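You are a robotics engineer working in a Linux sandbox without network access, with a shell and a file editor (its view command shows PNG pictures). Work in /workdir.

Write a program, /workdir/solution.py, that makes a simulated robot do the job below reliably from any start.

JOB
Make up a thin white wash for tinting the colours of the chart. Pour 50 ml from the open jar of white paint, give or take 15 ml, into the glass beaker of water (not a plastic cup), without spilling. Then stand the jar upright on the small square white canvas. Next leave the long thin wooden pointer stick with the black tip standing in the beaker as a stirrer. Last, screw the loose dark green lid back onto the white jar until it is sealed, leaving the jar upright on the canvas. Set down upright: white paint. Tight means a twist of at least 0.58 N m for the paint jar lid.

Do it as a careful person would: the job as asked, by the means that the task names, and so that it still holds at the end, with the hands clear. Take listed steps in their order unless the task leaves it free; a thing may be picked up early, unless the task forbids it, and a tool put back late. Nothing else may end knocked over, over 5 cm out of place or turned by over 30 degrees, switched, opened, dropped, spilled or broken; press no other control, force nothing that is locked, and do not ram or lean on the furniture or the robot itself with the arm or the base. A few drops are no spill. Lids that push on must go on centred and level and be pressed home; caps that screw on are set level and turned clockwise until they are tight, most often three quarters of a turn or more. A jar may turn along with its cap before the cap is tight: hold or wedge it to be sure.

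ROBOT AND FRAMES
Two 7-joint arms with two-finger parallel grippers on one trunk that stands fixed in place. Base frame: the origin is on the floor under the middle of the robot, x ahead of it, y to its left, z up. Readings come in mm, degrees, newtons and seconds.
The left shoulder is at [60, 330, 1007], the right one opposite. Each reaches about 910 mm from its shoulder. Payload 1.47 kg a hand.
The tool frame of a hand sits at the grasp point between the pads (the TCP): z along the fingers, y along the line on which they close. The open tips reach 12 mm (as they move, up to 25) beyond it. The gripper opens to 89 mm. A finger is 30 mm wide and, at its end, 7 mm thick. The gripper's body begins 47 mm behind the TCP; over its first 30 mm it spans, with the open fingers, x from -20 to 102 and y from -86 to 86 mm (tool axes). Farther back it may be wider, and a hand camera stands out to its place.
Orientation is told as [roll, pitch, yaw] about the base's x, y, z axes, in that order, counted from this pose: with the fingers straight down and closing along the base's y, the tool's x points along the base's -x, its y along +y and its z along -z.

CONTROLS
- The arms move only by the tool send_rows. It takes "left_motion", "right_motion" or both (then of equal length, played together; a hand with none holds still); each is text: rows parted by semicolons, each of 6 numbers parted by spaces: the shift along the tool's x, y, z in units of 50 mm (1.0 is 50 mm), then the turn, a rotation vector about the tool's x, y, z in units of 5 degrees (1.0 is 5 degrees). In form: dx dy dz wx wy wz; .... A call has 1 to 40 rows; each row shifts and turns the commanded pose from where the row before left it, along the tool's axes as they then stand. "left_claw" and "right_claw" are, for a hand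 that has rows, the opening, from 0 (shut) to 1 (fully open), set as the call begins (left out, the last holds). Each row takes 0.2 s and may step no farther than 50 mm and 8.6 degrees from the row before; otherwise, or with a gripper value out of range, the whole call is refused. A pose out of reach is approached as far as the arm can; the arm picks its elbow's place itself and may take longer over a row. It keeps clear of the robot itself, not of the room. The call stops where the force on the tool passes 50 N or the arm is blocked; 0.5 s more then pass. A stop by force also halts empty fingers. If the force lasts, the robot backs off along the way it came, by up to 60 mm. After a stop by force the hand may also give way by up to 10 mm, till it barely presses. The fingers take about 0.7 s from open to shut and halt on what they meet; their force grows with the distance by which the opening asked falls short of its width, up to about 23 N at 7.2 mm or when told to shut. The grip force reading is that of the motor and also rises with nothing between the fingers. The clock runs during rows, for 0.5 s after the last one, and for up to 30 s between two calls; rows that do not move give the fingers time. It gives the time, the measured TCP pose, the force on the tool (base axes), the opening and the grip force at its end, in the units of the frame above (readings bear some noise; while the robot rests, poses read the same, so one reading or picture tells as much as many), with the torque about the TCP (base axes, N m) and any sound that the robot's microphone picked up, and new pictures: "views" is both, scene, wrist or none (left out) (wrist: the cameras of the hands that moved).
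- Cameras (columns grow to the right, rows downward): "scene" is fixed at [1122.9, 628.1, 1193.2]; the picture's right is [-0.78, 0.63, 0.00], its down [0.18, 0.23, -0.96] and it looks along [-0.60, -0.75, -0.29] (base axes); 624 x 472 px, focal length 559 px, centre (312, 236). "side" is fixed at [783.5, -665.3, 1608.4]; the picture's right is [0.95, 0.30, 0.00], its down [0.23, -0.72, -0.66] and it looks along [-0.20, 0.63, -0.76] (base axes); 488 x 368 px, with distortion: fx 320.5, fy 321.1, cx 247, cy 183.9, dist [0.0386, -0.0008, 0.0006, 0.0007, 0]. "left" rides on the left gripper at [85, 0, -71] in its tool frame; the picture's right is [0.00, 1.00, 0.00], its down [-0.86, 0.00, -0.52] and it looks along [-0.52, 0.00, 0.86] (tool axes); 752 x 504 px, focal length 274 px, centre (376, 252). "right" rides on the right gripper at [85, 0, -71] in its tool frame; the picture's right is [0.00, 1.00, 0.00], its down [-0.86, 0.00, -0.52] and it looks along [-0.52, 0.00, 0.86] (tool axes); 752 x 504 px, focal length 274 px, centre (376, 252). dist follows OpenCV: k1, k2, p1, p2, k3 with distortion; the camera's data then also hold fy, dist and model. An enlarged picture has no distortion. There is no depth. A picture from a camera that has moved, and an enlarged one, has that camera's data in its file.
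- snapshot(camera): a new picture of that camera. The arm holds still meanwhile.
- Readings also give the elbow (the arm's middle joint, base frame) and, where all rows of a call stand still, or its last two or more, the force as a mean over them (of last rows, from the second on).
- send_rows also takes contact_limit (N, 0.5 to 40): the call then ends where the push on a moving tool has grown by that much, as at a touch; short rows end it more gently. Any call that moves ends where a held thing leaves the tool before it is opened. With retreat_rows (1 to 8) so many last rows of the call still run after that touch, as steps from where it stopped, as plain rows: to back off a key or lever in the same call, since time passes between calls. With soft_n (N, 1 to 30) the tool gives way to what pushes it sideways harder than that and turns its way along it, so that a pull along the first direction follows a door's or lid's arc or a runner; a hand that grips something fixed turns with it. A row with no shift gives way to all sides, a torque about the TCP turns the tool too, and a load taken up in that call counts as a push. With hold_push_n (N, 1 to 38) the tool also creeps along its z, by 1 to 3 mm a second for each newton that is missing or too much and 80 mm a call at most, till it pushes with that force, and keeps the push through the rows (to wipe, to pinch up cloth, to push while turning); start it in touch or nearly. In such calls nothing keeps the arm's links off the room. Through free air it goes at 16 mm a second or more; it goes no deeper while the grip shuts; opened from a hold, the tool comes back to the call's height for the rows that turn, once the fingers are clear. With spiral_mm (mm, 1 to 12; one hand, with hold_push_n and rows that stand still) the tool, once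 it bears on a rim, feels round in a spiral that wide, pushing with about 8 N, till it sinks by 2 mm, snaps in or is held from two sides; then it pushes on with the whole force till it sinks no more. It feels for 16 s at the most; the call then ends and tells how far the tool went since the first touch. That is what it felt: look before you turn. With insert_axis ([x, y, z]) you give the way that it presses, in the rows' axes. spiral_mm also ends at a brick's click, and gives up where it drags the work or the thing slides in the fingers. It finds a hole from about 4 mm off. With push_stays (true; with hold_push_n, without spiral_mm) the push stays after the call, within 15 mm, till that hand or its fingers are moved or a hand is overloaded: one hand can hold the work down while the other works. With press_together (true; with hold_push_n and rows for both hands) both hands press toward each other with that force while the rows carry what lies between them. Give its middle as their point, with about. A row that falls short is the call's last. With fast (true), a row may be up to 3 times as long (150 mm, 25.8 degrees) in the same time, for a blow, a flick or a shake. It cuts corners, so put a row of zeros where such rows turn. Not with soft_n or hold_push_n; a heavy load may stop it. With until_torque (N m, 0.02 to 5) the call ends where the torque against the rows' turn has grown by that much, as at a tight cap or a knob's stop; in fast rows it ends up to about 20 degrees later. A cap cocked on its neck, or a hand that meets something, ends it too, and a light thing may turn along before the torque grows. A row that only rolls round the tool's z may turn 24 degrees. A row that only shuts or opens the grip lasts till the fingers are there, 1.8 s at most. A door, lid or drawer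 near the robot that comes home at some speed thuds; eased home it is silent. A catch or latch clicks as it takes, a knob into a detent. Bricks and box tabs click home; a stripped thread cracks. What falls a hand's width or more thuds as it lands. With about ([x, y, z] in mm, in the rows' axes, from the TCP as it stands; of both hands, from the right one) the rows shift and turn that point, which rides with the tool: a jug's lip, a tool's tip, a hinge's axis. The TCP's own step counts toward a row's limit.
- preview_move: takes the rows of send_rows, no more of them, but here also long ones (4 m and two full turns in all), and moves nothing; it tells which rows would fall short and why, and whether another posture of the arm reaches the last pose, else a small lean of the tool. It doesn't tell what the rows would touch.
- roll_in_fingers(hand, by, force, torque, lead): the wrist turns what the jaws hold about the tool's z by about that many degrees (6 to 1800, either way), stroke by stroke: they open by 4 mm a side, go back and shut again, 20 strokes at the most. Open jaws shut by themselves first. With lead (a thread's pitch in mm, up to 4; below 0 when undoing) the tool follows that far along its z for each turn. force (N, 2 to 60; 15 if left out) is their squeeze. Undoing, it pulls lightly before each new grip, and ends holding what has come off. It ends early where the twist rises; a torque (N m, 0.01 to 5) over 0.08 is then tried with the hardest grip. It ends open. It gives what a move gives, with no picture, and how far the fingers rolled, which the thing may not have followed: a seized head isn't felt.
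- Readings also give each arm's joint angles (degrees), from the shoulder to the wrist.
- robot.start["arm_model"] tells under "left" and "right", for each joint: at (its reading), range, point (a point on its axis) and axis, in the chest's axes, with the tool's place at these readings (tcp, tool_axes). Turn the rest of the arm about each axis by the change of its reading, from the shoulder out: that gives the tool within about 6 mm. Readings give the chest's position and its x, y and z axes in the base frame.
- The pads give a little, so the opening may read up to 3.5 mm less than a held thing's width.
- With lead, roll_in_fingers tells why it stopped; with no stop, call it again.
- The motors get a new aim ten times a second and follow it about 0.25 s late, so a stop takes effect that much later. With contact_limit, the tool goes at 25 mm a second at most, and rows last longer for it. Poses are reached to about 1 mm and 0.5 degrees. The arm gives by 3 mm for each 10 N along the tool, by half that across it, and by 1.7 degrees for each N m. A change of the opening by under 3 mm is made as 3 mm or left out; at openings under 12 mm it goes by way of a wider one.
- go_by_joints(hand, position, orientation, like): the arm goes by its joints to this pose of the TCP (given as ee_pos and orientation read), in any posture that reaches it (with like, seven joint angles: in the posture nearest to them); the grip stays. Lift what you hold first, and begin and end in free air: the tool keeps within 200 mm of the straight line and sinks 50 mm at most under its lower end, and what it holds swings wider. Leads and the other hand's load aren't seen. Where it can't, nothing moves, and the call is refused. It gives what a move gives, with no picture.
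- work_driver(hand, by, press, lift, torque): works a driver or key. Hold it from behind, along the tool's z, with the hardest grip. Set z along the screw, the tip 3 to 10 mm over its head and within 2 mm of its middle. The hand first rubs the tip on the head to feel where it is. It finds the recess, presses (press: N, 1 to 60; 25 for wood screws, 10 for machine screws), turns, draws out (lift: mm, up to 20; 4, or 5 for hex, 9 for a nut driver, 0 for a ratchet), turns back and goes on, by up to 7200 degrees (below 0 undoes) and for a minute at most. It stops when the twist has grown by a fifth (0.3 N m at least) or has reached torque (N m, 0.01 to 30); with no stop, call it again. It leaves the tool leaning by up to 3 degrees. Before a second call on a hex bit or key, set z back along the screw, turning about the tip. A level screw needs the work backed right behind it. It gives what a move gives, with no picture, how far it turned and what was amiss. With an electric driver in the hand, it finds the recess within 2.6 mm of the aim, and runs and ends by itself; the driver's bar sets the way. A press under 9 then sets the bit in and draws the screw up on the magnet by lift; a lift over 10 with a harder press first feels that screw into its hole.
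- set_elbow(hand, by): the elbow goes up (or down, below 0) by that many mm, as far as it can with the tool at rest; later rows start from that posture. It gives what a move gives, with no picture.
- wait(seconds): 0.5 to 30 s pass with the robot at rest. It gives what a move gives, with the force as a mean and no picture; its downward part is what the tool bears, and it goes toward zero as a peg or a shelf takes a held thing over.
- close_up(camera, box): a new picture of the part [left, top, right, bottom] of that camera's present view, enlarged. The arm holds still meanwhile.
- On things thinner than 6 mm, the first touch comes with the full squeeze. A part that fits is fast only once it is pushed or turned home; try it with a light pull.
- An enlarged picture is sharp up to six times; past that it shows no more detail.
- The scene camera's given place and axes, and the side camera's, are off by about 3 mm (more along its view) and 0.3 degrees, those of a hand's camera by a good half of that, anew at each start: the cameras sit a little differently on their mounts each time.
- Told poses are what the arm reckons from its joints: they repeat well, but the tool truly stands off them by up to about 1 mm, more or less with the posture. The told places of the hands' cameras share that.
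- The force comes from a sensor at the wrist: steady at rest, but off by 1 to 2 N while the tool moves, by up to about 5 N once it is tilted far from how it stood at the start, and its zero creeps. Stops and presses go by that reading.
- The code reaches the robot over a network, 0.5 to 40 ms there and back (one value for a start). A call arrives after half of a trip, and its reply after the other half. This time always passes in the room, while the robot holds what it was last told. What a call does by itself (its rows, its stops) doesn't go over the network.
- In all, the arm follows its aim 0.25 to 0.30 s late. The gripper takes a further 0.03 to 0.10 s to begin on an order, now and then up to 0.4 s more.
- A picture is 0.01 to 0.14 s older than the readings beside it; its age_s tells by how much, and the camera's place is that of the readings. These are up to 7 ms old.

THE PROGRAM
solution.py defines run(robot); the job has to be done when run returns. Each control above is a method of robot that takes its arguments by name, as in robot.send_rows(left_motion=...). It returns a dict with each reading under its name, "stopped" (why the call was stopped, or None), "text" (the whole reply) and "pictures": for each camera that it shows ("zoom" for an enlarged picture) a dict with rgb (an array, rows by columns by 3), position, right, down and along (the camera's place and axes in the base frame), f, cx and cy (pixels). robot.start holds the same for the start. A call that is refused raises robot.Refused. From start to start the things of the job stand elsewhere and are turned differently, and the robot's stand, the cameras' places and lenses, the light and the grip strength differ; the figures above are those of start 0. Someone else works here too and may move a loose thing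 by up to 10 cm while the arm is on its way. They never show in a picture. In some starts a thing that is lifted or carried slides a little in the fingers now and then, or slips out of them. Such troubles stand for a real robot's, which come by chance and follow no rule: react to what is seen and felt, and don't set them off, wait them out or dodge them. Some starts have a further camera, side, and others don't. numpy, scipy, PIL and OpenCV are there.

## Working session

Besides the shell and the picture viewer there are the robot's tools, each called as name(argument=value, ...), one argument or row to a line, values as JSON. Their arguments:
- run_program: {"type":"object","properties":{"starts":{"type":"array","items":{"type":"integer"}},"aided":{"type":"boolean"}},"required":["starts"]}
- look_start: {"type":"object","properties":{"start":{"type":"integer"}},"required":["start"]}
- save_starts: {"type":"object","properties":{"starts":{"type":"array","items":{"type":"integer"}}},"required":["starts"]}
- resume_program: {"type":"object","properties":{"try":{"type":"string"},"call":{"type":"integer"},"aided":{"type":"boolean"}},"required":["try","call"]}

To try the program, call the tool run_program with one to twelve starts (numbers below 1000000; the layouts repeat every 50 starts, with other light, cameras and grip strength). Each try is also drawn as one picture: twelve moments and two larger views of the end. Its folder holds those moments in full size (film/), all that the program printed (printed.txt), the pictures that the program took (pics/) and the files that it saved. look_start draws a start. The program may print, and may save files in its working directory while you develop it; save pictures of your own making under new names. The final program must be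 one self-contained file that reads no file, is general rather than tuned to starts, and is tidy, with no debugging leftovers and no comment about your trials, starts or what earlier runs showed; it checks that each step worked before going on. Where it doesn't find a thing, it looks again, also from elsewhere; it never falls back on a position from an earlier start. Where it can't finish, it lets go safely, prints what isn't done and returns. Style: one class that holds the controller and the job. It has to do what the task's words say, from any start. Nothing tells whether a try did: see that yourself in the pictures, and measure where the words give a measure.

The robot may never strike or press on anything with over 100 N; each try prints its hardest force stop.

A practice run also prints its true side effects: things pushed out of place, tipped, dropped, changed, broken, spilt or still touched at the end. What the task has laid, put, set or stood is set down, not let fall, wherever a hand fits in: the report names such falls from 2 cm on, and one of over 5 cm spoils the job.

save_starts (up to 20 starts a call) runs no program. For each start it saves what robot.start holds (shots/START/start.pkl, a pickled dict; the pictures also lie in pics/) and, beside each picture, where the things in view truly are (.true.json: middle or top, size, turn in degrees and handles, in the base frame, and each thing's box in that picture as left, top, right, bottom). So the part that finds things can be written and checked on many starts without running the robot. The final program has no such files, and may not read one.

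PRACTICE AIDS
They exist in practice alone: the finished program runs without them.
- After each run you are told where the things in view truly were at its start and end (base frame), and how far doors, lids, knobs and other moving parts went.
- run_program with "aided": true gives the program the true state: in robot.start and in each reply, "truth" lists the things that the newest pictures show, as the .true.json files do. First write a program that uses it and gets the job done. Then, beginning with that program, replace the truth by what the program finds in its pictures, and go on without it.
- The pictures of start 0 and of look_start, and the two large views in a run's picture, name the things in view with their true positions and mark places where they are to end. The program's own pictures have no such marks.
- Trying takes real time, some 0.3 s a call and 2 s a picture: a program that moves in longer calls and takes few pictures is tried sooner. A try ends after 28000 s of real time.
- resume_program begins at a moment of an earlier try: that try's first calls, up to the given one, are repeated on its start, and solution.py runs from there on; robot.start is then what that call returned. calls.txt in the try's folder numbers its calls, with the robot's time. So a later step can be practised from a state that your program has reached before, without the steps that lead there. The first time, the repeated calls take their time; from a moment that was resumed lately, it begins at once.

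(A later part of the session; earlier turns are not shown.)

```bash
cd /workdir; cat dev/geo.py dev/vis.py
```

```text
"""Makes a thin white wash: pours the paint, stands the jar on the canvas,
puts the stirrer in the beaker and screws the lid on.

Lengths are in mm, angles in degrees, places in the robot's base frame.
"""
from functools import partial
from itertools import product

import cv2
import numpy as np
from scipy import interpolate, ndimage
from scipy.spatial.transform import Rotation

X, Y, Z = np.eye(3)
FINGERS_DOWN = np.diag([-1.0, 1.0, -1.0])

TABLE = 760.5
JAR_HEIGHT, NECK_RADIUS, BORE_RADIUS = 126.5, 30.2, 28.5
JAR_PROFILE = (1.5, 33.2), (8.3, 37.2), (84.5, 37.2), (95, 36.1)  # height, half width
BEAKER_HEIGHT, RIM_RADIUS, WATER_RADIUS = 94.0, 34.5, 32.85
ML_PER_MM = np.pi * WATER_RADIUS ** 2 / 1000
CANVAS_TOP, CANVAS_SIDE = TABLE + 15.5, 100.0
LID_HEIGHT, LID_RADIUS, LID_BORE_RADIUS = 21.0, 34.35, 31.5
STICK_LENGTH, STICK_RADIUS, TIP_LENGTH = 268.0, 3.5, 30.0


# ---------------------------------------------------------------- geometry

def turn(axis, angle):
    return Rotation.from_rotvec(np.radians(angle) * np.asarray(axis)).as_matrix()


def toward(heading):
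    return turn(Z, heading) @ X


def heading_of(vector):
    return np.degrees(np.arctan2(vector[1], vector[0]))


def wrap(angle, period=360):
    return (angle + period / 2) % period - period / 2


def at_height(point, z):
    return np.array([point[0], point[1], z], float)


def apart(a, b):
    return float(np.hypot(a[0] - b[0], a[1] - b[1]))


def limited(vector, length):
    return vector * length / max(np.linalg.norm(vector), length)


def angle_between(axes_a, axes_b):
    return np.degrees(Rotation.from_matrix(axes_a.T @ axes_b).magnitude())


def facing(heading, dip):
    """Tool axes with the fingers along a heading, dipped below level, camera on top."""
    return turn(Z, heading) @ turn(Y, dip) @ np.array([Z, -Y, X]).T


def arm_chain(start, hand):
    model = start["arm_model"][hand]
    chest, origin = np.array(start["chest axes"]).T, np.array(start["chest position"])
    return {"zero": np.array(model["at"]), "limits": np.array(model["range"]),
            "points": np.array(model["point"]) @ chest.T + origin,
            "axes": np.array(model["axis"]) @ chest.T,
            "tcp": chest @ model["tcp"] + origin,
            "tool": chest @ np.array(model["tool_axes"]).T}


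def forward_kinematics(chain, joints):
    """The tool's place and axes, and the place and axis of every joint."""
    turns = Rotation.from_rotvec(chain["axes"] * np.radians(joints - chain["zero"])[:, None])
    rotation, shift, points, axes = np.eye(3), np.zeros(3), [], []
    for point, axis, step in zip(chain["points"], chain["axes"], turns.as_matrix()):
        points.append(rotation @ point + shift)
        axes.append(rotation @ axis)
        shift = shift + rotation @ (point - step @ point)
        rotation = rotation @ step
    return (rotation @ chain["tcp"] + shift, rotation @ chain["tool"],
            np.array(points), np.array(axes))


def inverse_kinematics(chain, place, axes):
    """Joint angles for a tool pose with the elbow up, or None if it is out of reach."""
    arm_heading = heading_of(place - chain["points"][0])
    side = np.sign(chain["axes"][0][2])
    swing = side * wrap(arm_heading - heading_of(np.cross(Z, axes[:, 1])))
    if axes[2, 2] < -0.65:
        joints = np.array([side * arm_heading, 30, 0, 100, 0, 40, swing])
    elif axes[2, 2] > -0.1:  # level fingers: the wrist is turned over to keep the forearm high
        over = 160 * np.sign(swing)
        joints = np.array([side * arm_heading, 50, 0, 80, -over, 30, over])
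    else:
        joints = np.array([side * arm_heading, 40, 0, 110, swing, -45, 0])
    low, high = chain["limits"][:, 0] + 2, chain["limits"][:, 1] - 2
    low[3] = 26
    for step in range(90):
        tcp, tool, points, hinges = forward_kinematics(chain, joints)
        error = np.r_[(place - tcp) / 200, Rotation.from_matrix(axes @ tool.T).as_rotvec()]
        if step > 10 and np.linalg.norm(error) < 0.004:
            return joints
        jacobian = np.vstack([np.cross(hinges, tcp - points).T / 200, hinges.T])
        jacobian[:, 2] *= step > 45
        change = jacobian.T @ np.linalg.solve(jacobian @ jacobian.T + 0.002 * np.eye(6), error)
        change *= min(1, 0.25 / (np.abs(change).max() + 1e-9))
        joints = np.clip(joints + np.degrees(change), low, high)
    return None



# ------------------------------------------------------------------ vision

def project(picture, points):
    """Pixel indices (column, row) of points in the base frame."""
    axes = np.array([picture["right"], picture["down"], picture["along"]])
    local = (points - np.asarray(picture["position"])) @ axes.T
    return (picture["f"] * local[..., :2] / np.maximum(local[..., 2:], 1e-3)
            + [picture["cx"] - 0.5, picture["cy"] - 0.5])


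def pixels_per_mm(picture, point):
    return picture["f"] / max((point - picture["position"]) @ picture["along"], 40)


def sample(image, pixels):
    """The image's values at pixel indices, zero outside it."""
    flat = np.clip(pixels, -9, 9999).astype(np.float32).reshape(-1, pixels.shape[-2], 2)
    values = cv2.remap(image, flat[..., 0], flat[..., 1], cv2.INTER_LINEAR)
    return values.reshape(pixels.shape[:-1] + image.shape[2:])


def tones(picture, blur):
    """The picture on a log scale, where light and colour cast only shift the values."""
    key = "tones", round(max(blur, 0.7), 1)
    if key not in picture:
        picture[key] = cv2.GaussianBlur(np.log1p(picture["rgb"] / np.float32(25)), (0, 0), key[1])
    return picture[key]


def tones_at(picture, points, blur=1.0):
    return sample(tones(picture, blur), project(picture, points))


def edge_field(picture, slack, floor):
    """Per pixel, the edge normal as (cos 2a, sin 2a), fading out where the edge is faint."""
    key = "edges", round(slack, 1), floor
    if key not in picture:
        blur = np.clip(0.3 * slack, 0.9, 2.0)
        gy, gx = np.gradient(tones(picture, blur), axis=(0, 1))
        xx, yy, xy = (gx * gx).mean(-1), (gy * gy).mean(-1), (gx * gy).mean(-1)
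        field = np.dstack([xx - yy, 2 * xy]) / (xx + yy + np.float32(floor / blur) ** 2)[..., None]
        picture[key] = cv2.GaussianBlur(field, (0, 0), max(0.4 * slack, 0.5))
    return picture[key]


def edge_support(picture, curves, slack, floor=0.04):
    """How well (0 to 1) the picture's edges run along curves, at each of their points."""
    pixels = project(picture, curves)
    du, dv = np.moveaxis(np.gradient(pixels.astype(np.float32), axis=-2), -1, 0)
    cos, sin = np.moveaxis(sample(edge_field(picture, slack, floor), pixels), -1, 0)
    strength = np.hypot(cos, sin) + 1e-6
    agreement = (cos * (dv * dv - du * du) - 2 * sin * du * dv) / (du * du + dv * dv + 1e-6)
    return strength * np.maximum(agreement / strength, 0) ** 6


def circle(radius, count=48):
    angles = np.arange(count) * 2 * np.pi / count
    return radius * np.stack([np.cos(angles), np.sin(angles), 0 * angles], -1)


def placed(shape, poses, z):
    """A shape's points at every pose (x, y) or (x, y, yaw)."""
    yaw = np.radians(poses[:, 2:3]) if poses.shape[1] > 2 else np.zeros((len(poses), 1))
    flat = (shape[:, 0] + 1j * shape[:, 1]) * np.exp(1j * yaw) + poses[:, :1] + 1j * poses[:, 1:2]
    return np.stack([flat.real, flat.imag, np.broadcast_to(shape[:, 2] + z, flat.shape)], -1)


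def flanks(picture, poses, radius, low, high):
    """The two upright lines that bound a cylinder in the picture, at every pose."""
    view = picture["position"][0] - poses[:, 0] + 1j * (picture["position"][1] - poses[:, 1])
    spread = np.arccos(radius / np.maximum(np.abs(view), radius))
    offsets = radius * np.exp(1j * (np.angle(view)[:, None] + np.outer(spread, [-1, 1])))
    feet = np.stack([poses[:, :1] + offsets.real, poses[:, 1:2] + offsets.imag, 0 * offsets.real], -1)
    return feet[:, :, None] + np.outer(np.linspace(low, high, 10), Z)


def grid(halves, steps):
    ticks = [np.arange(-(half // step), half // step + 1) * step for half, step in zip(halves, steps)]
    return np.stack(np.meshgrid(*ticks, indexing="ij"), -1).reshape(-1, len(ticks))


def fit(score, guess, halves, steps, finest=0.4):
    """The best parameters and their score: a grid search, then finer ones about its peaks."""
    steps = np.array(steps, float)
    candidates = np.asarray(guess, float) + grid(halves, steps)
    while True:
        batches = np.array_split(candidates, len(candidates) // 4000 + 1)
        scores = np.concatenate([score(batch, max(steps[0], 0.8)) for batch in batches])
        if steps[0] <= finest:
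            return candidates[np.argmax(scores)], float(scores.max())
        peaks = candidates[np.argsort(-scores)[:40 if steps[0] > 2 else 6]]
        steps /= 2
        candidates = np.unique((peaks[:, None] + grid(steps, steps)).reshape(-1, len(steps)), axis=0)


def mouth_support(picture, centres, slack, axes=np.eye(3)):
    """How well the outer and inner edge of the jar's mouth show about each centre."""
    rings = np.array([circle(NECK_RADIUS), circle(BORE_RADIUS)]) @ axes.T
    slack *= pixels_per_mm(picture, centres.mean(0))
    return edge_support(picture, centres[:, None, None] + rings, slack).mean((1, 2))


def jar_yaw(picture, foot):
    """The heading of one of the jar's four faces, and how well its outline shows."""
    ring = circle(1, 72)
    section = ring / (np.abs(ring) ** 3.1).sum(-1, keepdims=True) ** (1 / 3.1)
    body = np.vstack([half * section + height * Z for height, half in JAR_PROFILE])
    scale = pixels_per_mm(picture, foot + 60 * Z)
    shifts = grid((2, 2, 2), (1, 1, 2))
    scores = []
    for yaw in range(0, 90, 3):
        points = foot + body @ turn(Z, yaw).T
        hull = cv2.convexHull(project(picture, points).astype(np.float32), returnPoints=False).ravel()
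        corners = points[np.r_[hull, hull[0]]]
        length = np.r_[0, np.cumsum(np.linalg.norm(np.diff(project(picture, corners), axis=0), axis=1))]
        outline = interpolate.interp1d(length, corners, axis=0)(np.linspace(0, length[-1], 150))
        scores.append(edge_support(picture, outline + shifts[:, None], 1.5 * scale, 0.06).mean(-1).max())
    return 3.0 * np.argmax(ndimage.gaussian_filter1d(scores, 1, mode="wrap")), max(scores)


def find_jar(picture, near, reach):
    """The foot of the open jar, which stands as high as near: a white lip round a shaded mouth."""
    white = np.percentile(tones(picture, 1).min(-1), 95)

    def score(mouths, slack):
        lip = tones_at(picture, mouths[:, None] + circle((NECK_RADIUS + BORE_RADIUS) / 2, 16))
        inside = tones_at(picture, mouths[:, None] + circle(18, 8))
        shoulder = tones_at(picture, mouths[:, None] + circle(33, 16) - 31 * Z)
        paleness = np.minimum(lip.min(-1).mean(-1), shoulder.min(-1).mean(-1) + 0.3) - white
        pale = np.clip(2.4 + paleness / 0.35, 0, 1)
        hollow = np.clip(0.5 + (lip.mean((1, 2)) - inside.mean((1, 2))) / 0.3, 0, 1)
        grey = np.clip(1.8 - np.ptp(inside, axis=-1).mean(-1) / 0.25, 0, 1)
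        return pale * hollow * grey * mouth_support(picture, mouths, slack)

    mouth, _ = fit(score, near + JAR_HEIGHT * Z, (reach, reach, 0), (4, 4, 3))
    mouth, quality = fit(score, mouth, (3, 3, 3), (1, 1, 1))
    foot = at_height(mouth, near[2])
    yaw, outline = jar_yaw(picture, foot)
    return foot, yaw, quality * min(1, outline / 0.2)


def fit_held_mouth(picture, mouth, axes):
    """The held jar's mouth, which may have slid far down from where it belongs, and its score."""
    def score(slides, slack):
        return mouth_support(picture, mouth + slides @ axes.T, slack, axes)

    slide, quality = fit(score, (0, 0, -26), (12, 4, 36), (2, 2, 2))
    return mouth + axes @ slide, quality


def find_beaker(picture, near, reach):
    """The foot of the glass beaker, from its rim, its flanks and the surface of its liquid."""
    scale = pixels_per_mm(picture, at_height(near, TABLE + BEAKER_HEIGHT))

    def score(poses, slack):
        rim = placed(circle(RIM_RADIUS), poses, TABLE + BEAKER_HEIGHT)
        total = edge_support(picture, rim, max(slack, 2.5) * scale).mean(-1)
        best = np.argsort(-total)[:300]
        sides = flanks(picture, poses[best], WATER_RADIUS + 1, TABLE + 10, TABLE + 85)
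        surfaces = [edge_support(picture, placed(circle(WATER_RADIUS), poses[best], TABLE + depth),
                                 3 * scale, 0.02).mean(-1) for depth in range(34, 62, 3)]
        total[best] += np.max(surfaces, 0) + 0.5 * edge_support(picture, sides, 3 * scale, 0.02).mean((1, 2))
        return total / 2.5

    pose, quality = fit(score, near[:2], (reach, reach), (4, 4), finest=1)
    return at_height(pose, TABLE), 0.0, quality


def fit_rim(picture, beaker):
    """The middle of the beaker's rim as this picture shows it."""
    slack = 2 * pixels_per_mm(picture, beaker + BEAKER_HEIGHT * Z)

    def score(rims, _):
        return edge_support(picture, rims[:, None] + circle(RIM_RADIUS, 96), slack, 0.05).mean(-1)

    return fit(score, beaker + BEAKER_HEIGHT * Z, (8, 8, 6), (1.6, 1.6, 1))[0]


def read_level(picture, before, rim, low, high):
    """The depth of the beaker's liquid, between low and high.

    At the front of the glass the surface is an edge. At the back it is where
    the picture stops differing from the one before the pour.
    """
    depths = np.arange(25, 76, 0.25)
    rings = (rim + np.outer(depths - BEAKER_HEIGHT, Z))[:, None] + circle(WATER_RADIUS, 96)
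    nearness = circle(1, 96) @ toward(heading_of(picture["position"] - rim))
    front, back = np.maximum(nearness, 0), np.maximum(-nearness, 0)
    edges = edge_support(picture, rings, 4, 0.016)
    if before is None:
        scores = edges @ (front + back)
    else:
        change = tones_at(picture, rings, 1.5) - tones_at(before, rings, 1.5)
        change -= np.median(change[depths > 64][:, nearness < 0], axis=(0, 1))
        changed = np.clip(np.linalg.norm(change, axis=-1) / 0.35, 0, 1)
        scores = edges @ front - 12 * ndimage.gaussian_filter1d(changed @ back, 5, order=1)
    return depths[np.argmax(np.where((depths >= low) & (depths <= high), scores, -np.inf))]


def canvas_edges(poses):
    """Points along the four upper edges of the canvas, at every pose."""
    half = CANVAS_SIDE / 2
    side = np.linspace([half, 5 - half, 0], [half, half - 5, 0], 10)
    square = np.vstack([side @ turn(Z, angle).T for angle in (0, 90, 180, 270)])
    return placed(square, poses, CANVAS_TOP).reshape(len(poses), 4, -1, 3)


def fit_canvas(picture, near, reach):
    """The middle of the canvas's top from its outline alone, which a jar on it may partly hide."""
    scale = pixels_per_mm(picture, at_height(near, CANVAS_TOP))

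    def outline(poses, slack):
        return edge_support(picture, canvas_edges(poses), max(slack, 2.5) * scale, 0.1).mean((1, 2))

    pose, score = fit(outline, (*near[:2], 0), (reach, reach, 45), (3, 3, 4), finest=1)
    return at_height(pose, CANVAS_TOP), pose[2], score


def find_canvas(picture, near, reach):
    """The middle of the bare canvas's top: an even, bright square on the dark table."""
    def contrast(poses, _):
        inside = tones_at(picture, placed(np.vstack([circle(42, 24), circle(20, 8)]), poses, CANVAS_TOP))
        around = tones_at(picture, placed(circle(75, 24), poses, CANVAS_TOP))
        return np.percentile(inside.min(-1), 5, axis=-1) - np.where(around > 0, around, 2).mean((1, 2))

    rough, brightness = fit(contrast, near[:2], (reach, reach), (6, 6), finest=3)
    middle, yaw, score = fit_canvas(picture, rough, 12)
    return middle, yaw, score * min(1, brightness / 0.4)


def canvas_support(picture, middle, yaw):
    """How well the nearer half of the canvas's outline shows, which a jar on it leaves in view."""
    edges = canvas_edges(np.array([[*middle[:2], yaw]]))
    support = edge_support(picture, edges, 2.5 * pixels_per_mm(picture, middle), 0.06)
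    return support[(edges - middle) @ (picture["position"] - middle) > 0].mean()


def lid_support(picture, tops, slack):
    """How well a level, dark green lid shows about each middle of its top."""
    disc = np.vstack([circle(24, 10), circle(12, 5)])
    red, green, blue = np.moveaxis(tones_at(picture, tops[:, None] + disc, 2), -1, 0)
    colour = np.clip(np.minimum(green - red, green - blue + 0.04) / 0.08, 0, 1).mean(-1)
    views = np.c_[0 * tops[:, :2], heading_of((picture["position"] - tops).T)]
    edges = circle(LID_RADIUS - 0.7) - 0.5 * Z, placed(-circle(LID_RADIUS)[17:32], views, -LID_HEIGHT)
    slack = max(slack, 1.2) * pixels_per_mm(picture, tops.mean(0))
    top, foot = (edge_support(picture, tops[:, None] + edge, slack, 0.025).mean(-1) for edge in edges)
    return colour * (0.7 * top + 0.3 * foot)


def find_lid(picture, near, reach):
    """The middle of the lid's top, which lies as high as near."""
    top, quality = fit(partial(lid_support, picture), near, (reach, reach, 0), (4, 4, 0.01))
    return at_height(top, near[2]), 0.0, quality


def lid_is_overturned(picture, top):
    """True if the inner edge of the lid's wall shows, as it does when the hollow side is up."""
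    edge = top + circle(LID_BORE_RADIUS)
    return edge_support(picture, edge[None], 0.8 * pixels_per_mm(picture, top)).mean() > 0.22


def strip_tones(picture, lines):
    """The tones along straight lines, and along either side of a stick that would lie on them."""
    across = np.cross(lines[:, -1:] - lines[:, :1], lines - picture["position"])
    across *= (2.5 * STICK_RADIUS) / np.linalg.norm(across, axis=-1, keepdims=True)
    blur = round(1.3 * pixels_per_mm(picture, lines.mean((0, 1))))
    return np.array([tones_at(picture, lines + side * across, blur) for side in (0, -1, 1)])


def wood_support(picture, lines):
    """How well (0 to 1) a thin strip of bare wood runs along straight lines, at each point."""
    middle, left, right = strip_tones(picture, lines) @ [1, -0.3, -0.7]
    return np.tanh(np.maximum(middle - np.maximum(left, right), 0) / 0.15)


def find_stick(picture, near, reach):
    """The middle of the lying pointer stick and the heading of its black tip."""
    z, half = TABLE + STICK_RADIUS + 0.5, STICK_LENGTH / 2
    shaft = np.outer(np.linspace(5 - half, half - TIP_LENGTH - 5, 16), X)
    tip = np.outer(np.linspace(half - TIP_LENGTH + 2, half - 2, 8), X)

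    def score(poses, _):
        total = wood_support(picture, placed(shaft, poses, z)).mean(-1)
        shade = [tones_at(picture, placed(tip + side * Y, poses, z)).mean(-1) for side in (0, -9, 9)]
        wood = tones_at(picture, placed(shaft, poses, z)).mean((1, 2))[:, None]
        black = np.clip((wood - shade[0]) / 0.7, 0, 1) + np.clip((np.minimum(*shade[1:]) - shade[0]) / 0.5, 0, 1)
        return total * (0.6 + 0.2 * black.mean(-1))

    def piece(poses, _):
        return wood_support(picture, placed(np.outer(np.linspace(-90, 90, 12), X), poses, z)).mean(-1)

    trials = []
    for heading in np.arange(0, 180, 2.5):
        offsets = grid((reach, reach), (40, 3)) @ turn(Z, heading)[:2, :2].T
        trials.append(np.c_[near[:2] + offsets, np.full(len(offsets), heading)])
    scores = np.concatenate([piece(poses, 0) for poses in trials])
    found = []
    for x, y, heading in np.vstack(trials)[np.argsort(-scores)[:25]]:
        for flip in (0, 180):
            found += [[*([x, y] + shift * toward(heading)[:2]), heading + flip] for shift in range(-60, 61, 4)]
    found = np.array(found)
    pose, quality = fit(score, found[np.argmax(score(found, 0))], (4, 4, 2), (1, 1, 0.5), finest=0.5)
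    return at_height(pose, z), wrap(pose[2]), quality


def stirrer_support(picture, beaker):
    """How well the stick shows leaning in the beaker: a strip of one warm hue that stands out."""
    line = np.array([-28, 0, 5]) + np.outer(np.linspace(0.65, 2.2, 24), [57, 0, BEAKER_HEIGHT - 5])

    def score(poses, _):
        middle, *sides = strip_tones(picture, placed(line, poses, TABLE))
        wood = np.median(middle, axis=1, keepdims=True)
        warm = np.clip(wood @ [1, 0, -1] / 0.2, 0, 1)
        even = np.clip(2 - (middle - wood).std(-1) / 0.045, 0, 1)
        distinct = np.clip(np.linalg.norm(middle - sides, axis=-1).min(0) / 0.3, 0, 1)
        return (warm * even * distinct).mean(-1)

    away = heading_of(beaker - picture["position"])
    return fit(score, (*beaker[:2], away), (9, 9, 100), (3, 3, 3), finest=1.5)[1]


def in_tool_frame(picture, place, axes):
    """The picture with its camera told in a tool's frame."""
    return {**picture, "position": axes.T @ (picture["position"] - place),
            **{key: axes.T @ picture[key] for key in ("right", "down", "along")}}
```

```bash
cd /workdir; sed -n 1,360p dev/job.py
```

```text
# --------------------------------------------------------------------- job

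OTHER = {"left": "right", "right": "left"}
LOOKOUTS = {"left": [(470, 250, 1080), (540, 90, 1080)],
            "right": [(450, -330, 1080), (540, -150, 1080)]}
SIDE_POSTS = {"left": ((680, 110, 1070), facing(-70, 42)), "right": ((450, -520, 1080), facing(30, 42))}
TABLE_HALVES = {"left": (700, 240), "right": (640, -190)}
FINDERS = {"jar": (find_jar, 0.45), "beaker": (find_beaker, 0.33),  # finder, least score
           "canvas": (find_canvas, 0.45), "canvas under the jar": (fit_canvas, 0.3),
           "stick": (find_stick, 0.78), "lid": (find_lid, 0.36)}
MID_HEIGHTS = {"jar": 75, "beaker": 50}

DOSE, DOSE_TOLERANCE = 50.0, 15.0
SEALED_TORQUE, AIMED_TORQUE = 0.58, 0.76
JAR_DIP, JAR_GRIP_HEIGHT = 24.0, 58.0
HELD_JAR_AXES = facing(0, JAR_DIP).T
HELD_MOUTH = HELD_JAR_AXES @ [8, 0, JAR_HEIGHT - JAR_GRIP_HEIGHT]
TILTS = 0, 20, 30, 40, 50, 60, 70, 80, 90
LIP_OVER_RIM = 160, 145, 115, 95, 76, 58, 38, 25, 22
HELD_TIP = np.array([-170.0, 0, 22])
FINGERTIP_CORNER = np.array([-15.0, 0, 24])
JAR_REACH = {"right": 680, "left": 920}  # to turn the lid from above, to hold from the side
LEVEL_REACH = 886
CLEAR_HEIGHT = 950.0
TURNING_ROOM = 150.0  # from the jar, for a hand that points down
MEETING = np.array([560.0, 0, 1030])  # where one hand passes the lid to the other
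CLOSED_HEIGHT = JAR_HEIGHT + 4
TRIES = 5


class WhiteWash:
    """Controls the two arms and does the job. A step that goes wrong raises RuntimeError."""

    def __init__(self, robot):
        self.robot = robot
        self.readings = dict(robot.start)
        self.chain = {hand: arm_chain(robot.start, hand) for hand in OTHER}
        self.shoulder = {hand: self.chain[hand]["points"][0] for hand in OTHER}
        self.aim = {hand: self.pose(hand) for hand in OTHER}
        self.camera = {hand: in_tool_frame(robot.start["pictures"][hand], *self.pose(hand))
                       for hand in OTHER}
        self.trail = {hand: [] for hand in OTHER}  # the poses by which a held thing came
        self.mouth = HELD_MOUTH  # of the held jar, in the tool frame
        self.tilt = 0.0
        self.water = None
        self.poured = 0.0
        self.canvas_home = None  # where it lay, once it has been drawn nearer
        self.jar = self.jar_heading = None  # once it stands on the canvas
        self.lid_turn = self.lid_torque = 0.0

    # ---- motion

    def call(self, control, **arguments):
        reply = getattr(self.robot, control)(**arguments)
        self.readings.update(reply)
        return reply

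    def pose(self, hand):
        angles = Rotation.from_euler("xyz", self.readings[hand + "_orientation"], degrees=True)
        return np.array(self.readings[hand + "_ee_pos"], float), angles.as_matrix() @ FINGERS_DOWN

    def width(self, hand):
        return self.readings[hand + "_gripper_width"]

    def miss(self, hand, place, axes):
        """How far the tool is from a pose, with a degree counted as 1.5 mm."""
        reached, tool = self.pose(hand)
        return max(np.linalg.norm(reached - place), 1.5 * angle_between(tool, axes))

    def follow(self, hand, poses, claw=None, rest=0, **options):
        """Takes the tool through poses. True if the touch or twist asked for ended that early."""
        place, axes = self.aim[hand]
        rows = []
        for next_place, next_axes in poses:
            spin = Rotation.from_matrix(axes.T @ next_axes).as_rotvec(degrees=True)
            row = np.r_[axes.T @ (next_place - place) / 50, spin / 5]
            rows.append(" ".join(f"{value:.5f}" for value in row))
            place, axes = next_place, next_axes
        rows += ["0 0 0 0 0 0"] * rest
        if claw is not None:
            options[hand + "_claw"] = claw
        stopped = None
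        while rows and not stopped:
            options[hand + "_motion"], rows = ";".join(rows[:40]), rows[40:]
            stopped = self.call("send_rows", **options)["stopped"]
        astray = stopped or self.miss(hand, place, axes) > 2.2
        self.aim[hand] = self.pose(hand) if astray else (place, axes)
        feeling = "contact_limit" in options or "until_torque" in options
        if stopped and (not feeling or "left the tool" in stopped):
            raise RuntimeError(stopped)
        return bool(stopped)

    def line(self, hand, place, axes, step, eased=False):
        """Poses on the straight way to a pose, at most step apart."""
        start, tool = self.aim[hand]
        spin = Rotation.from_matrix(tool.T @ axes).as_rotvec()
        count = int(np.ceil(max(1, np.linalg.norm(place - start) / step, angle_between(tool, axes) / 6)))
        strides = [0.3, 0.7, *[1] * (count - 2), 0.7, 0.3] if eased and count > 1 else [1] * count
        return [(start + share * (place - start), tool @ Rotation.from_rotvec(share * spin).as_matrix())
                for share in np.cumsum(strides) / count]

    def move(self, hand, place, axes, step=35, **options):
        for _ in range(2):
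            self.follow(hand, self.line(hand, place, axes, step, eased=True), **options)
            if self.miss(hand, place, axes) <= 2.2:
                return
        if self.miss(hand, place, axes) > 12:
            raise RuntimeError(f"the {hand} hand cannot reach {np.round(place)}")

    def lower(self, hand, place, axes, force=4.0):
        """Feels its way to a pose. True if something was touched on the way."""
        return self.follow(hand, self.line(hand, place, axes, 2.5), contact_limit=force)

    def travel(self, hand, place, axes):
        """Takes an empty hand to a pose in free air, into a posture that keeps the elbow up."""
        place = np.array(place, float)
        if self.miss(hand, place, axes) < 2:
            return
        joints = inverse_kinematics(self.chain[hand], place, axes)
        posture = {} if joints is None else {"like": joints.tolist()}
        angles = Rotation.from_matrix(axes @ FINGERS_DOWN).as_euler("xyz", degrees=True)
        stopped = self.call("go_by_joints", hand=hand, position=place.tolist(),
                            orientation=angles.tolist(), **posture)["stopped"]
        self.aim[hand] = self.pose(hand) if stopped else (place, axes)
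        if stopped:
            raise RuntimeError(stopped)

    def park(self, hand):
        self.travel(hand, LOOKOUTS[hand][0], facing(0, 45))

    def load(self, hand):
        return -self.call("wait", seconds=0.6)[hand + "_mean force"][2]

    # ---- holding

    def grasp(self, hand, thing, least, most):
        self.follow(hand, [], claw=0, rest=1)
        if not least <= self.width(hand) <= most:
            raise RuntimeError(f"the {hand} fingers did not close on the {thing}")

    def carry(self, hand, place, axes, step=25):
        width = self.width(hand)
        self.trail[hand].append(self.aim[hand])
        self.move(hand, place, axes, step)
        if self.width(hand) < width - 4:
            raise RuntimeError(f"the {hand} hand's load has slipped")

    def release(self, hand):
        self.follow(hand, [], claw=1, rest=1)
        self.trail[hand] = []

    def withdraw(self, hand):
        """Opens the hand and takes it back, up and to its lookout."""
        self.release(hand)
        place, axes = self.aim[hand]
        if place[2] < CLEAR_HEIGHT:
            back, away = place - 60 * axes[:, 2], place - 100 * axes[:, 2]
            for stop in (back, at_height(away, max(away[2], CLEAR_HEIGHT))):
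                self.follow(hand, self.line(hand, stop, axes, 30, eased=True))
        self.park(hand)

    def put_back(self, hand):
        """Returns what the hand still holds by the way that it came, and withdraws."""
        trail = self.trail[hand]
        if trail and self.width(hand) > 3:
            while len(trail) > 1:
                self.move(hand, *trail.pop(), step=25)
            place, axes = trail[0]
            self.lower(hand, place - 4 * Z, axes)
        self.withdraw(hand)

    # ---- looking

    def look(self, hand, middle=None, radius=None):
        """The hand's picture, enlarged on a ball about middle if one is given."""
        if middle is not None:
            camera, (place, axes) = self.camera[hand], self.pose(hand)
            local = axes.T @ (middle - place)
            half = radius * pixels_per_mm(camera, local)
            corners = np.clip(project(camera, local) + [[-half], [half]], 0, camera["rgb"].shape[1::-1])
            if 16 < np.ptp(corners, axis=0).min() < 440:
                box = corners.astype(int).ravel().tolist()
                return dict(self.call("close_up", camera=hand, box=box)["pictures"]["zoom"])
        return dict(self.call("snapshot", camera=hand)["pictures"][hand])

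    def sight(self, thing, hand, near, radius, reach):
        """The thing's place and yaw if the hand sees it within reach of near, else None."""
        finder, least = FINDERS[thing]
        middle = near + MID_HEIGHTS.get(thing, 0) * Z
        place, yaw, score = finder(self.look(hand, middle, radius), near, reach)
        return (place, yaw) if score >= least and apart(place, near) <= reach else None

    def search(self, thing, first_hand, height=TABLE):
        """Looks the table over for a thing, from two places with each free hand."""
        for hand in (first_hand, OTHER[first_hand]):
            if self.trail[hand]:
                continue
            area, rise = at_height(TABLE_HALVES[hand], height), MID_HEIGHTS.get(thing, 0)
            for lookout, reach in product(LOOKOUTS[hand], (200, 360)):
                self.travel(hand, lookout, facing(0, 45))
                picture = self.look(hand, area + rise * Z, reach + rise)
                seen = self.sight(thing, hand, FINDERS[thing][0](picture, area, reach)[0], 170, 70)
                if seen:
                    break
            self.park(hand)
            if seen:
                return seen
        raise RuntimeError(f"the {thing} is nowhere to be seen")

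    def confirm(self, thing, hand, near, radius):
        seen = self.sight(thing, hand, near, radius, 24)
        if not seen:
            raise RuntimeError(f"the {thing} is not where it should be")
        return seen

    # ---- the jar

    def jar_pose(self, foot, heading):
        axes = facing(heading, JAR_DIP)
        return foot + JAR_HEIGHT * Z - axes @ self.mouth, axes

    def jar_face(self, hand, foot, yaw):
        """The heading by which the hand comes most easily square to one of the jar's faces."""
        ahead = 0.7 * heading_of(foot - self.shoulder[hand])
        return ahead + wrap(yaw - ahead, 90)

    def reaches_jar(self, hand, foot, heading):
        """True if the hand gets there with a little to spare and its elbow above the shoulder."""
        farthest = self.jar_pose(foot + 8 * toward(heading) - 10 * Z, heading)
        joints = inverse_kinematics(self.chain[hand], *farthest)
        return joints is not None and joints[1] < 85

    def track_mouth(self, hand):
        """Follows the jar as it slides in the fingers."""
        picture = in_tool_frame(self.look(hand), *self.pose(hand))
        mouth, score = fit_held_mouth(picture, HELD_MOUTH, HELD_JAR_AXES)
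        if score < 0.34:
            raise RuntimeError("the jar does not stand straight between the fingers")
        if np.linalg.norm(mouth - self.mouth) > 3:
            self.mouth = mouth
        if np.linalg.norm(mouth - HELD_MOUTH) > 24:
            raise RuntimeError("the jar has slid too far down in the fingers")

    def lift_jar(self, hand, foot, yaw, height):
        """Lifts the jar by two of its faces, and returns its weight."""
        self.mouth = HELD_MOUTH
        place, axes = self.jar_pose(foot, self.jar_face(hand, foot, yaw))
        self.travel(hand, place - 100 * axes[:, 2] + 70 * Z, axes)
        foot, yaw = self.confirm("jar", hand, foot, 130)
        ahead = heading_of(axes[:, 2])
        heading = ahead + wrap(yaw - ahead, 90)
        place, axes = self.jar_pose(foot, heading)
        self.move(hand, place - 90 * axes[:, 2], axes)
        foot, _ = self.confirm("jar", hand, foot, 85)
        place, axes = self.jar_pose(foot, heading)
        self.move(hand, place - 65 * axes[:, 2], axes)
        self.move(hand, place, axes, step=20)
        self.track_mouth(hand)
        tare = self.load(hand)
        self.grasp(hand, "jar", 69, 79)
        self.carry(hand, place + height * Z, axes, step=18)
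        weight = self.load(hand) - tare
        self.track_mouth(hand)
        return weight

    def offer_jar(self, giver, foot, yaw):
        """Stands the jar anew, turned or drawn nearer just so far that both hands reach it."""
        for shift, new_yaw in product((0, 30, 60, 90), (0, -15, 15, -30, 30)):
            spot = foot + limited(at_height(MEETING, TABLE) - foot, shift)
            headings = {hand: self.jar_face(hand, spot, new_yaw) for hand in OTHER}
            if all(self.reaches_jar(hand, spot + 15 * X, headings[hand]) for hand in OTHER):
                break
        else:
            raise RuntimeError("there is no spot near the jar that both hands reach")
        self.lift_jar(giver, foot, yaw, 45)
        self.trail[giver] = [self.jar_pose(spot + height * Z, headings[giver]) for height in (0, 40)]
        self.put_back(giver)

    def take_jar(self, hand):
        """Finds and lifts the jar, and returns its weight."""
        foot, yaw = self.search("jar", "right")
        if not self.reaches_jar(hand, foot, self.jar_face(hand, foot, yaw)):
            self.offer_jar(OTHER[hand], foot, yaw)
            foot, yaw = self.search("jar", "right")
        return self.lift_jar(hand, foot, yaw, 130)

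    # ---- step 1: pour

    def pouring_pose(self, beaker, tilt):
        """The left tool's pose with the jar tipped to the right and its lip over the beaker."""
        heading = heading_of(beaker + 70 * Y - self.shoulder["left"]) - 6
        way = toward(heading - 80)
        axes = turn(np.cross(Z, way), tilt) @ facing(heading, JAR_DIP)
        lip = self.mouth + NECK_RADIUS * HELD_JAR_AXES @ toward(-80)
        height = BEAKER_HEIGHT + np.interp(tilt, TILTS, LIP_OVER_RIM)
        return beaker + height * Z - 8 * way - axes @ lip, axes

    def tip_jar(self, beaker, tilt, pace, rest=0):
        tilts = np.linspace(self.tilt, tilt, int(abs(tilt - self.tilt) / pace) + 2)[1:]
        self.tilt = tilt
        self.follow("left", [self.pouring_pose(beaker, each) for each in tilts], rest=rest)

    def watch_beaker(self, beaker):
        """Brings the right camera low beside the beaker, and returns the beaker's place."""
        shoulder = self.shoulder["right"]
        heading = heading_of(beaker - shoulder)
        post = shoulder + min(800, apart(beaker, shoulder) - 230) * toward(heading)
        self.travel("right", at_height(post, 980), facing(heading, 25))
        seen, _ = self.confirm("beaker", "right", beaker, 120)
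        self.move("right", at_height(post, 835), facing(heading, 20))
        return seen if apart(seen, beaker) > 10 else (seen + beaker) / 2

    def view_beaker(self, beaker):
        picture = self.look("right", beaker + 63 * Z, 72)
        if find_beaker(picture, beaker, 12)[2] < FINDERS["beaker"][1]:
            raise RuntimeError("the beaker is no longer under the jar")
        return picture

    def dose(self, beaker, weight):
        """Tips the jar little by little till the level in the beaker has risen by the dose."""
        dry_tilt = np.clip(70 - 11 * (weight - 2.1), 45, 68)
        self.tip_jar(beaker, dry_tilt - 4, 5)
        self.tip_jar(beaker, dry_tilt, 1.5)
        before = self.view_beaker(beaker)
        rim = fit_rim(before, beaker)
        if self.water is None:
            self.water = read_level(before, None, rim, 28, 52)

        def measure(at_least):
            low = self.water + max(at_least, 0) / ML_PER_MM - 1
            level = read_level(self.view_beaker(beaker), before, rim, low, self.water + 24)
            return (level - self.water) * ML_PER_MM

        while self.poured < DOSE - 7 and self.tilt < min(dry_tilt + 14, 100):
            self.track_mouth("left")
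            self.tip_jar(beaker, self.tilt + np.clip((DOSE - 3 - self.poured) / 14, 0.3, 1.99), 1, rest=1)
            earlier, self.poured = self.poured, measure(self.poured)
            if self.poured < earlier + 2 or self.poured < 5:
                dry_tilt += 2
        self.tip_jar(beaker, self.tilt - 12, 4, rest=3)
        self.track_mouth("left")
        self.tip_jar(beaker, 0, 6, rest=8)
        self.poured = measure(0)

    def pour_paint(self):
        if self.poured < DOSE - 10:
            beaker, _ = self.search("beaker", "left")
            weight = self.take_jar("left")
            place, axes = self.pouring_pose(beaker, 0)
            self.carry("left", place + [-60, 50, 0], axes)
            beaker = self.watch_beaker(beaker)
            self.track_mouth("left")
            self.carry("left", *self.pouring_pose(beaker, 0))
            self.track_mouth("left")
            self.move("left", *self.pouring_pose(beaker, 0))
            self.view_beaker(beaker)
            try:
                self.dose(beaker, weight)
```

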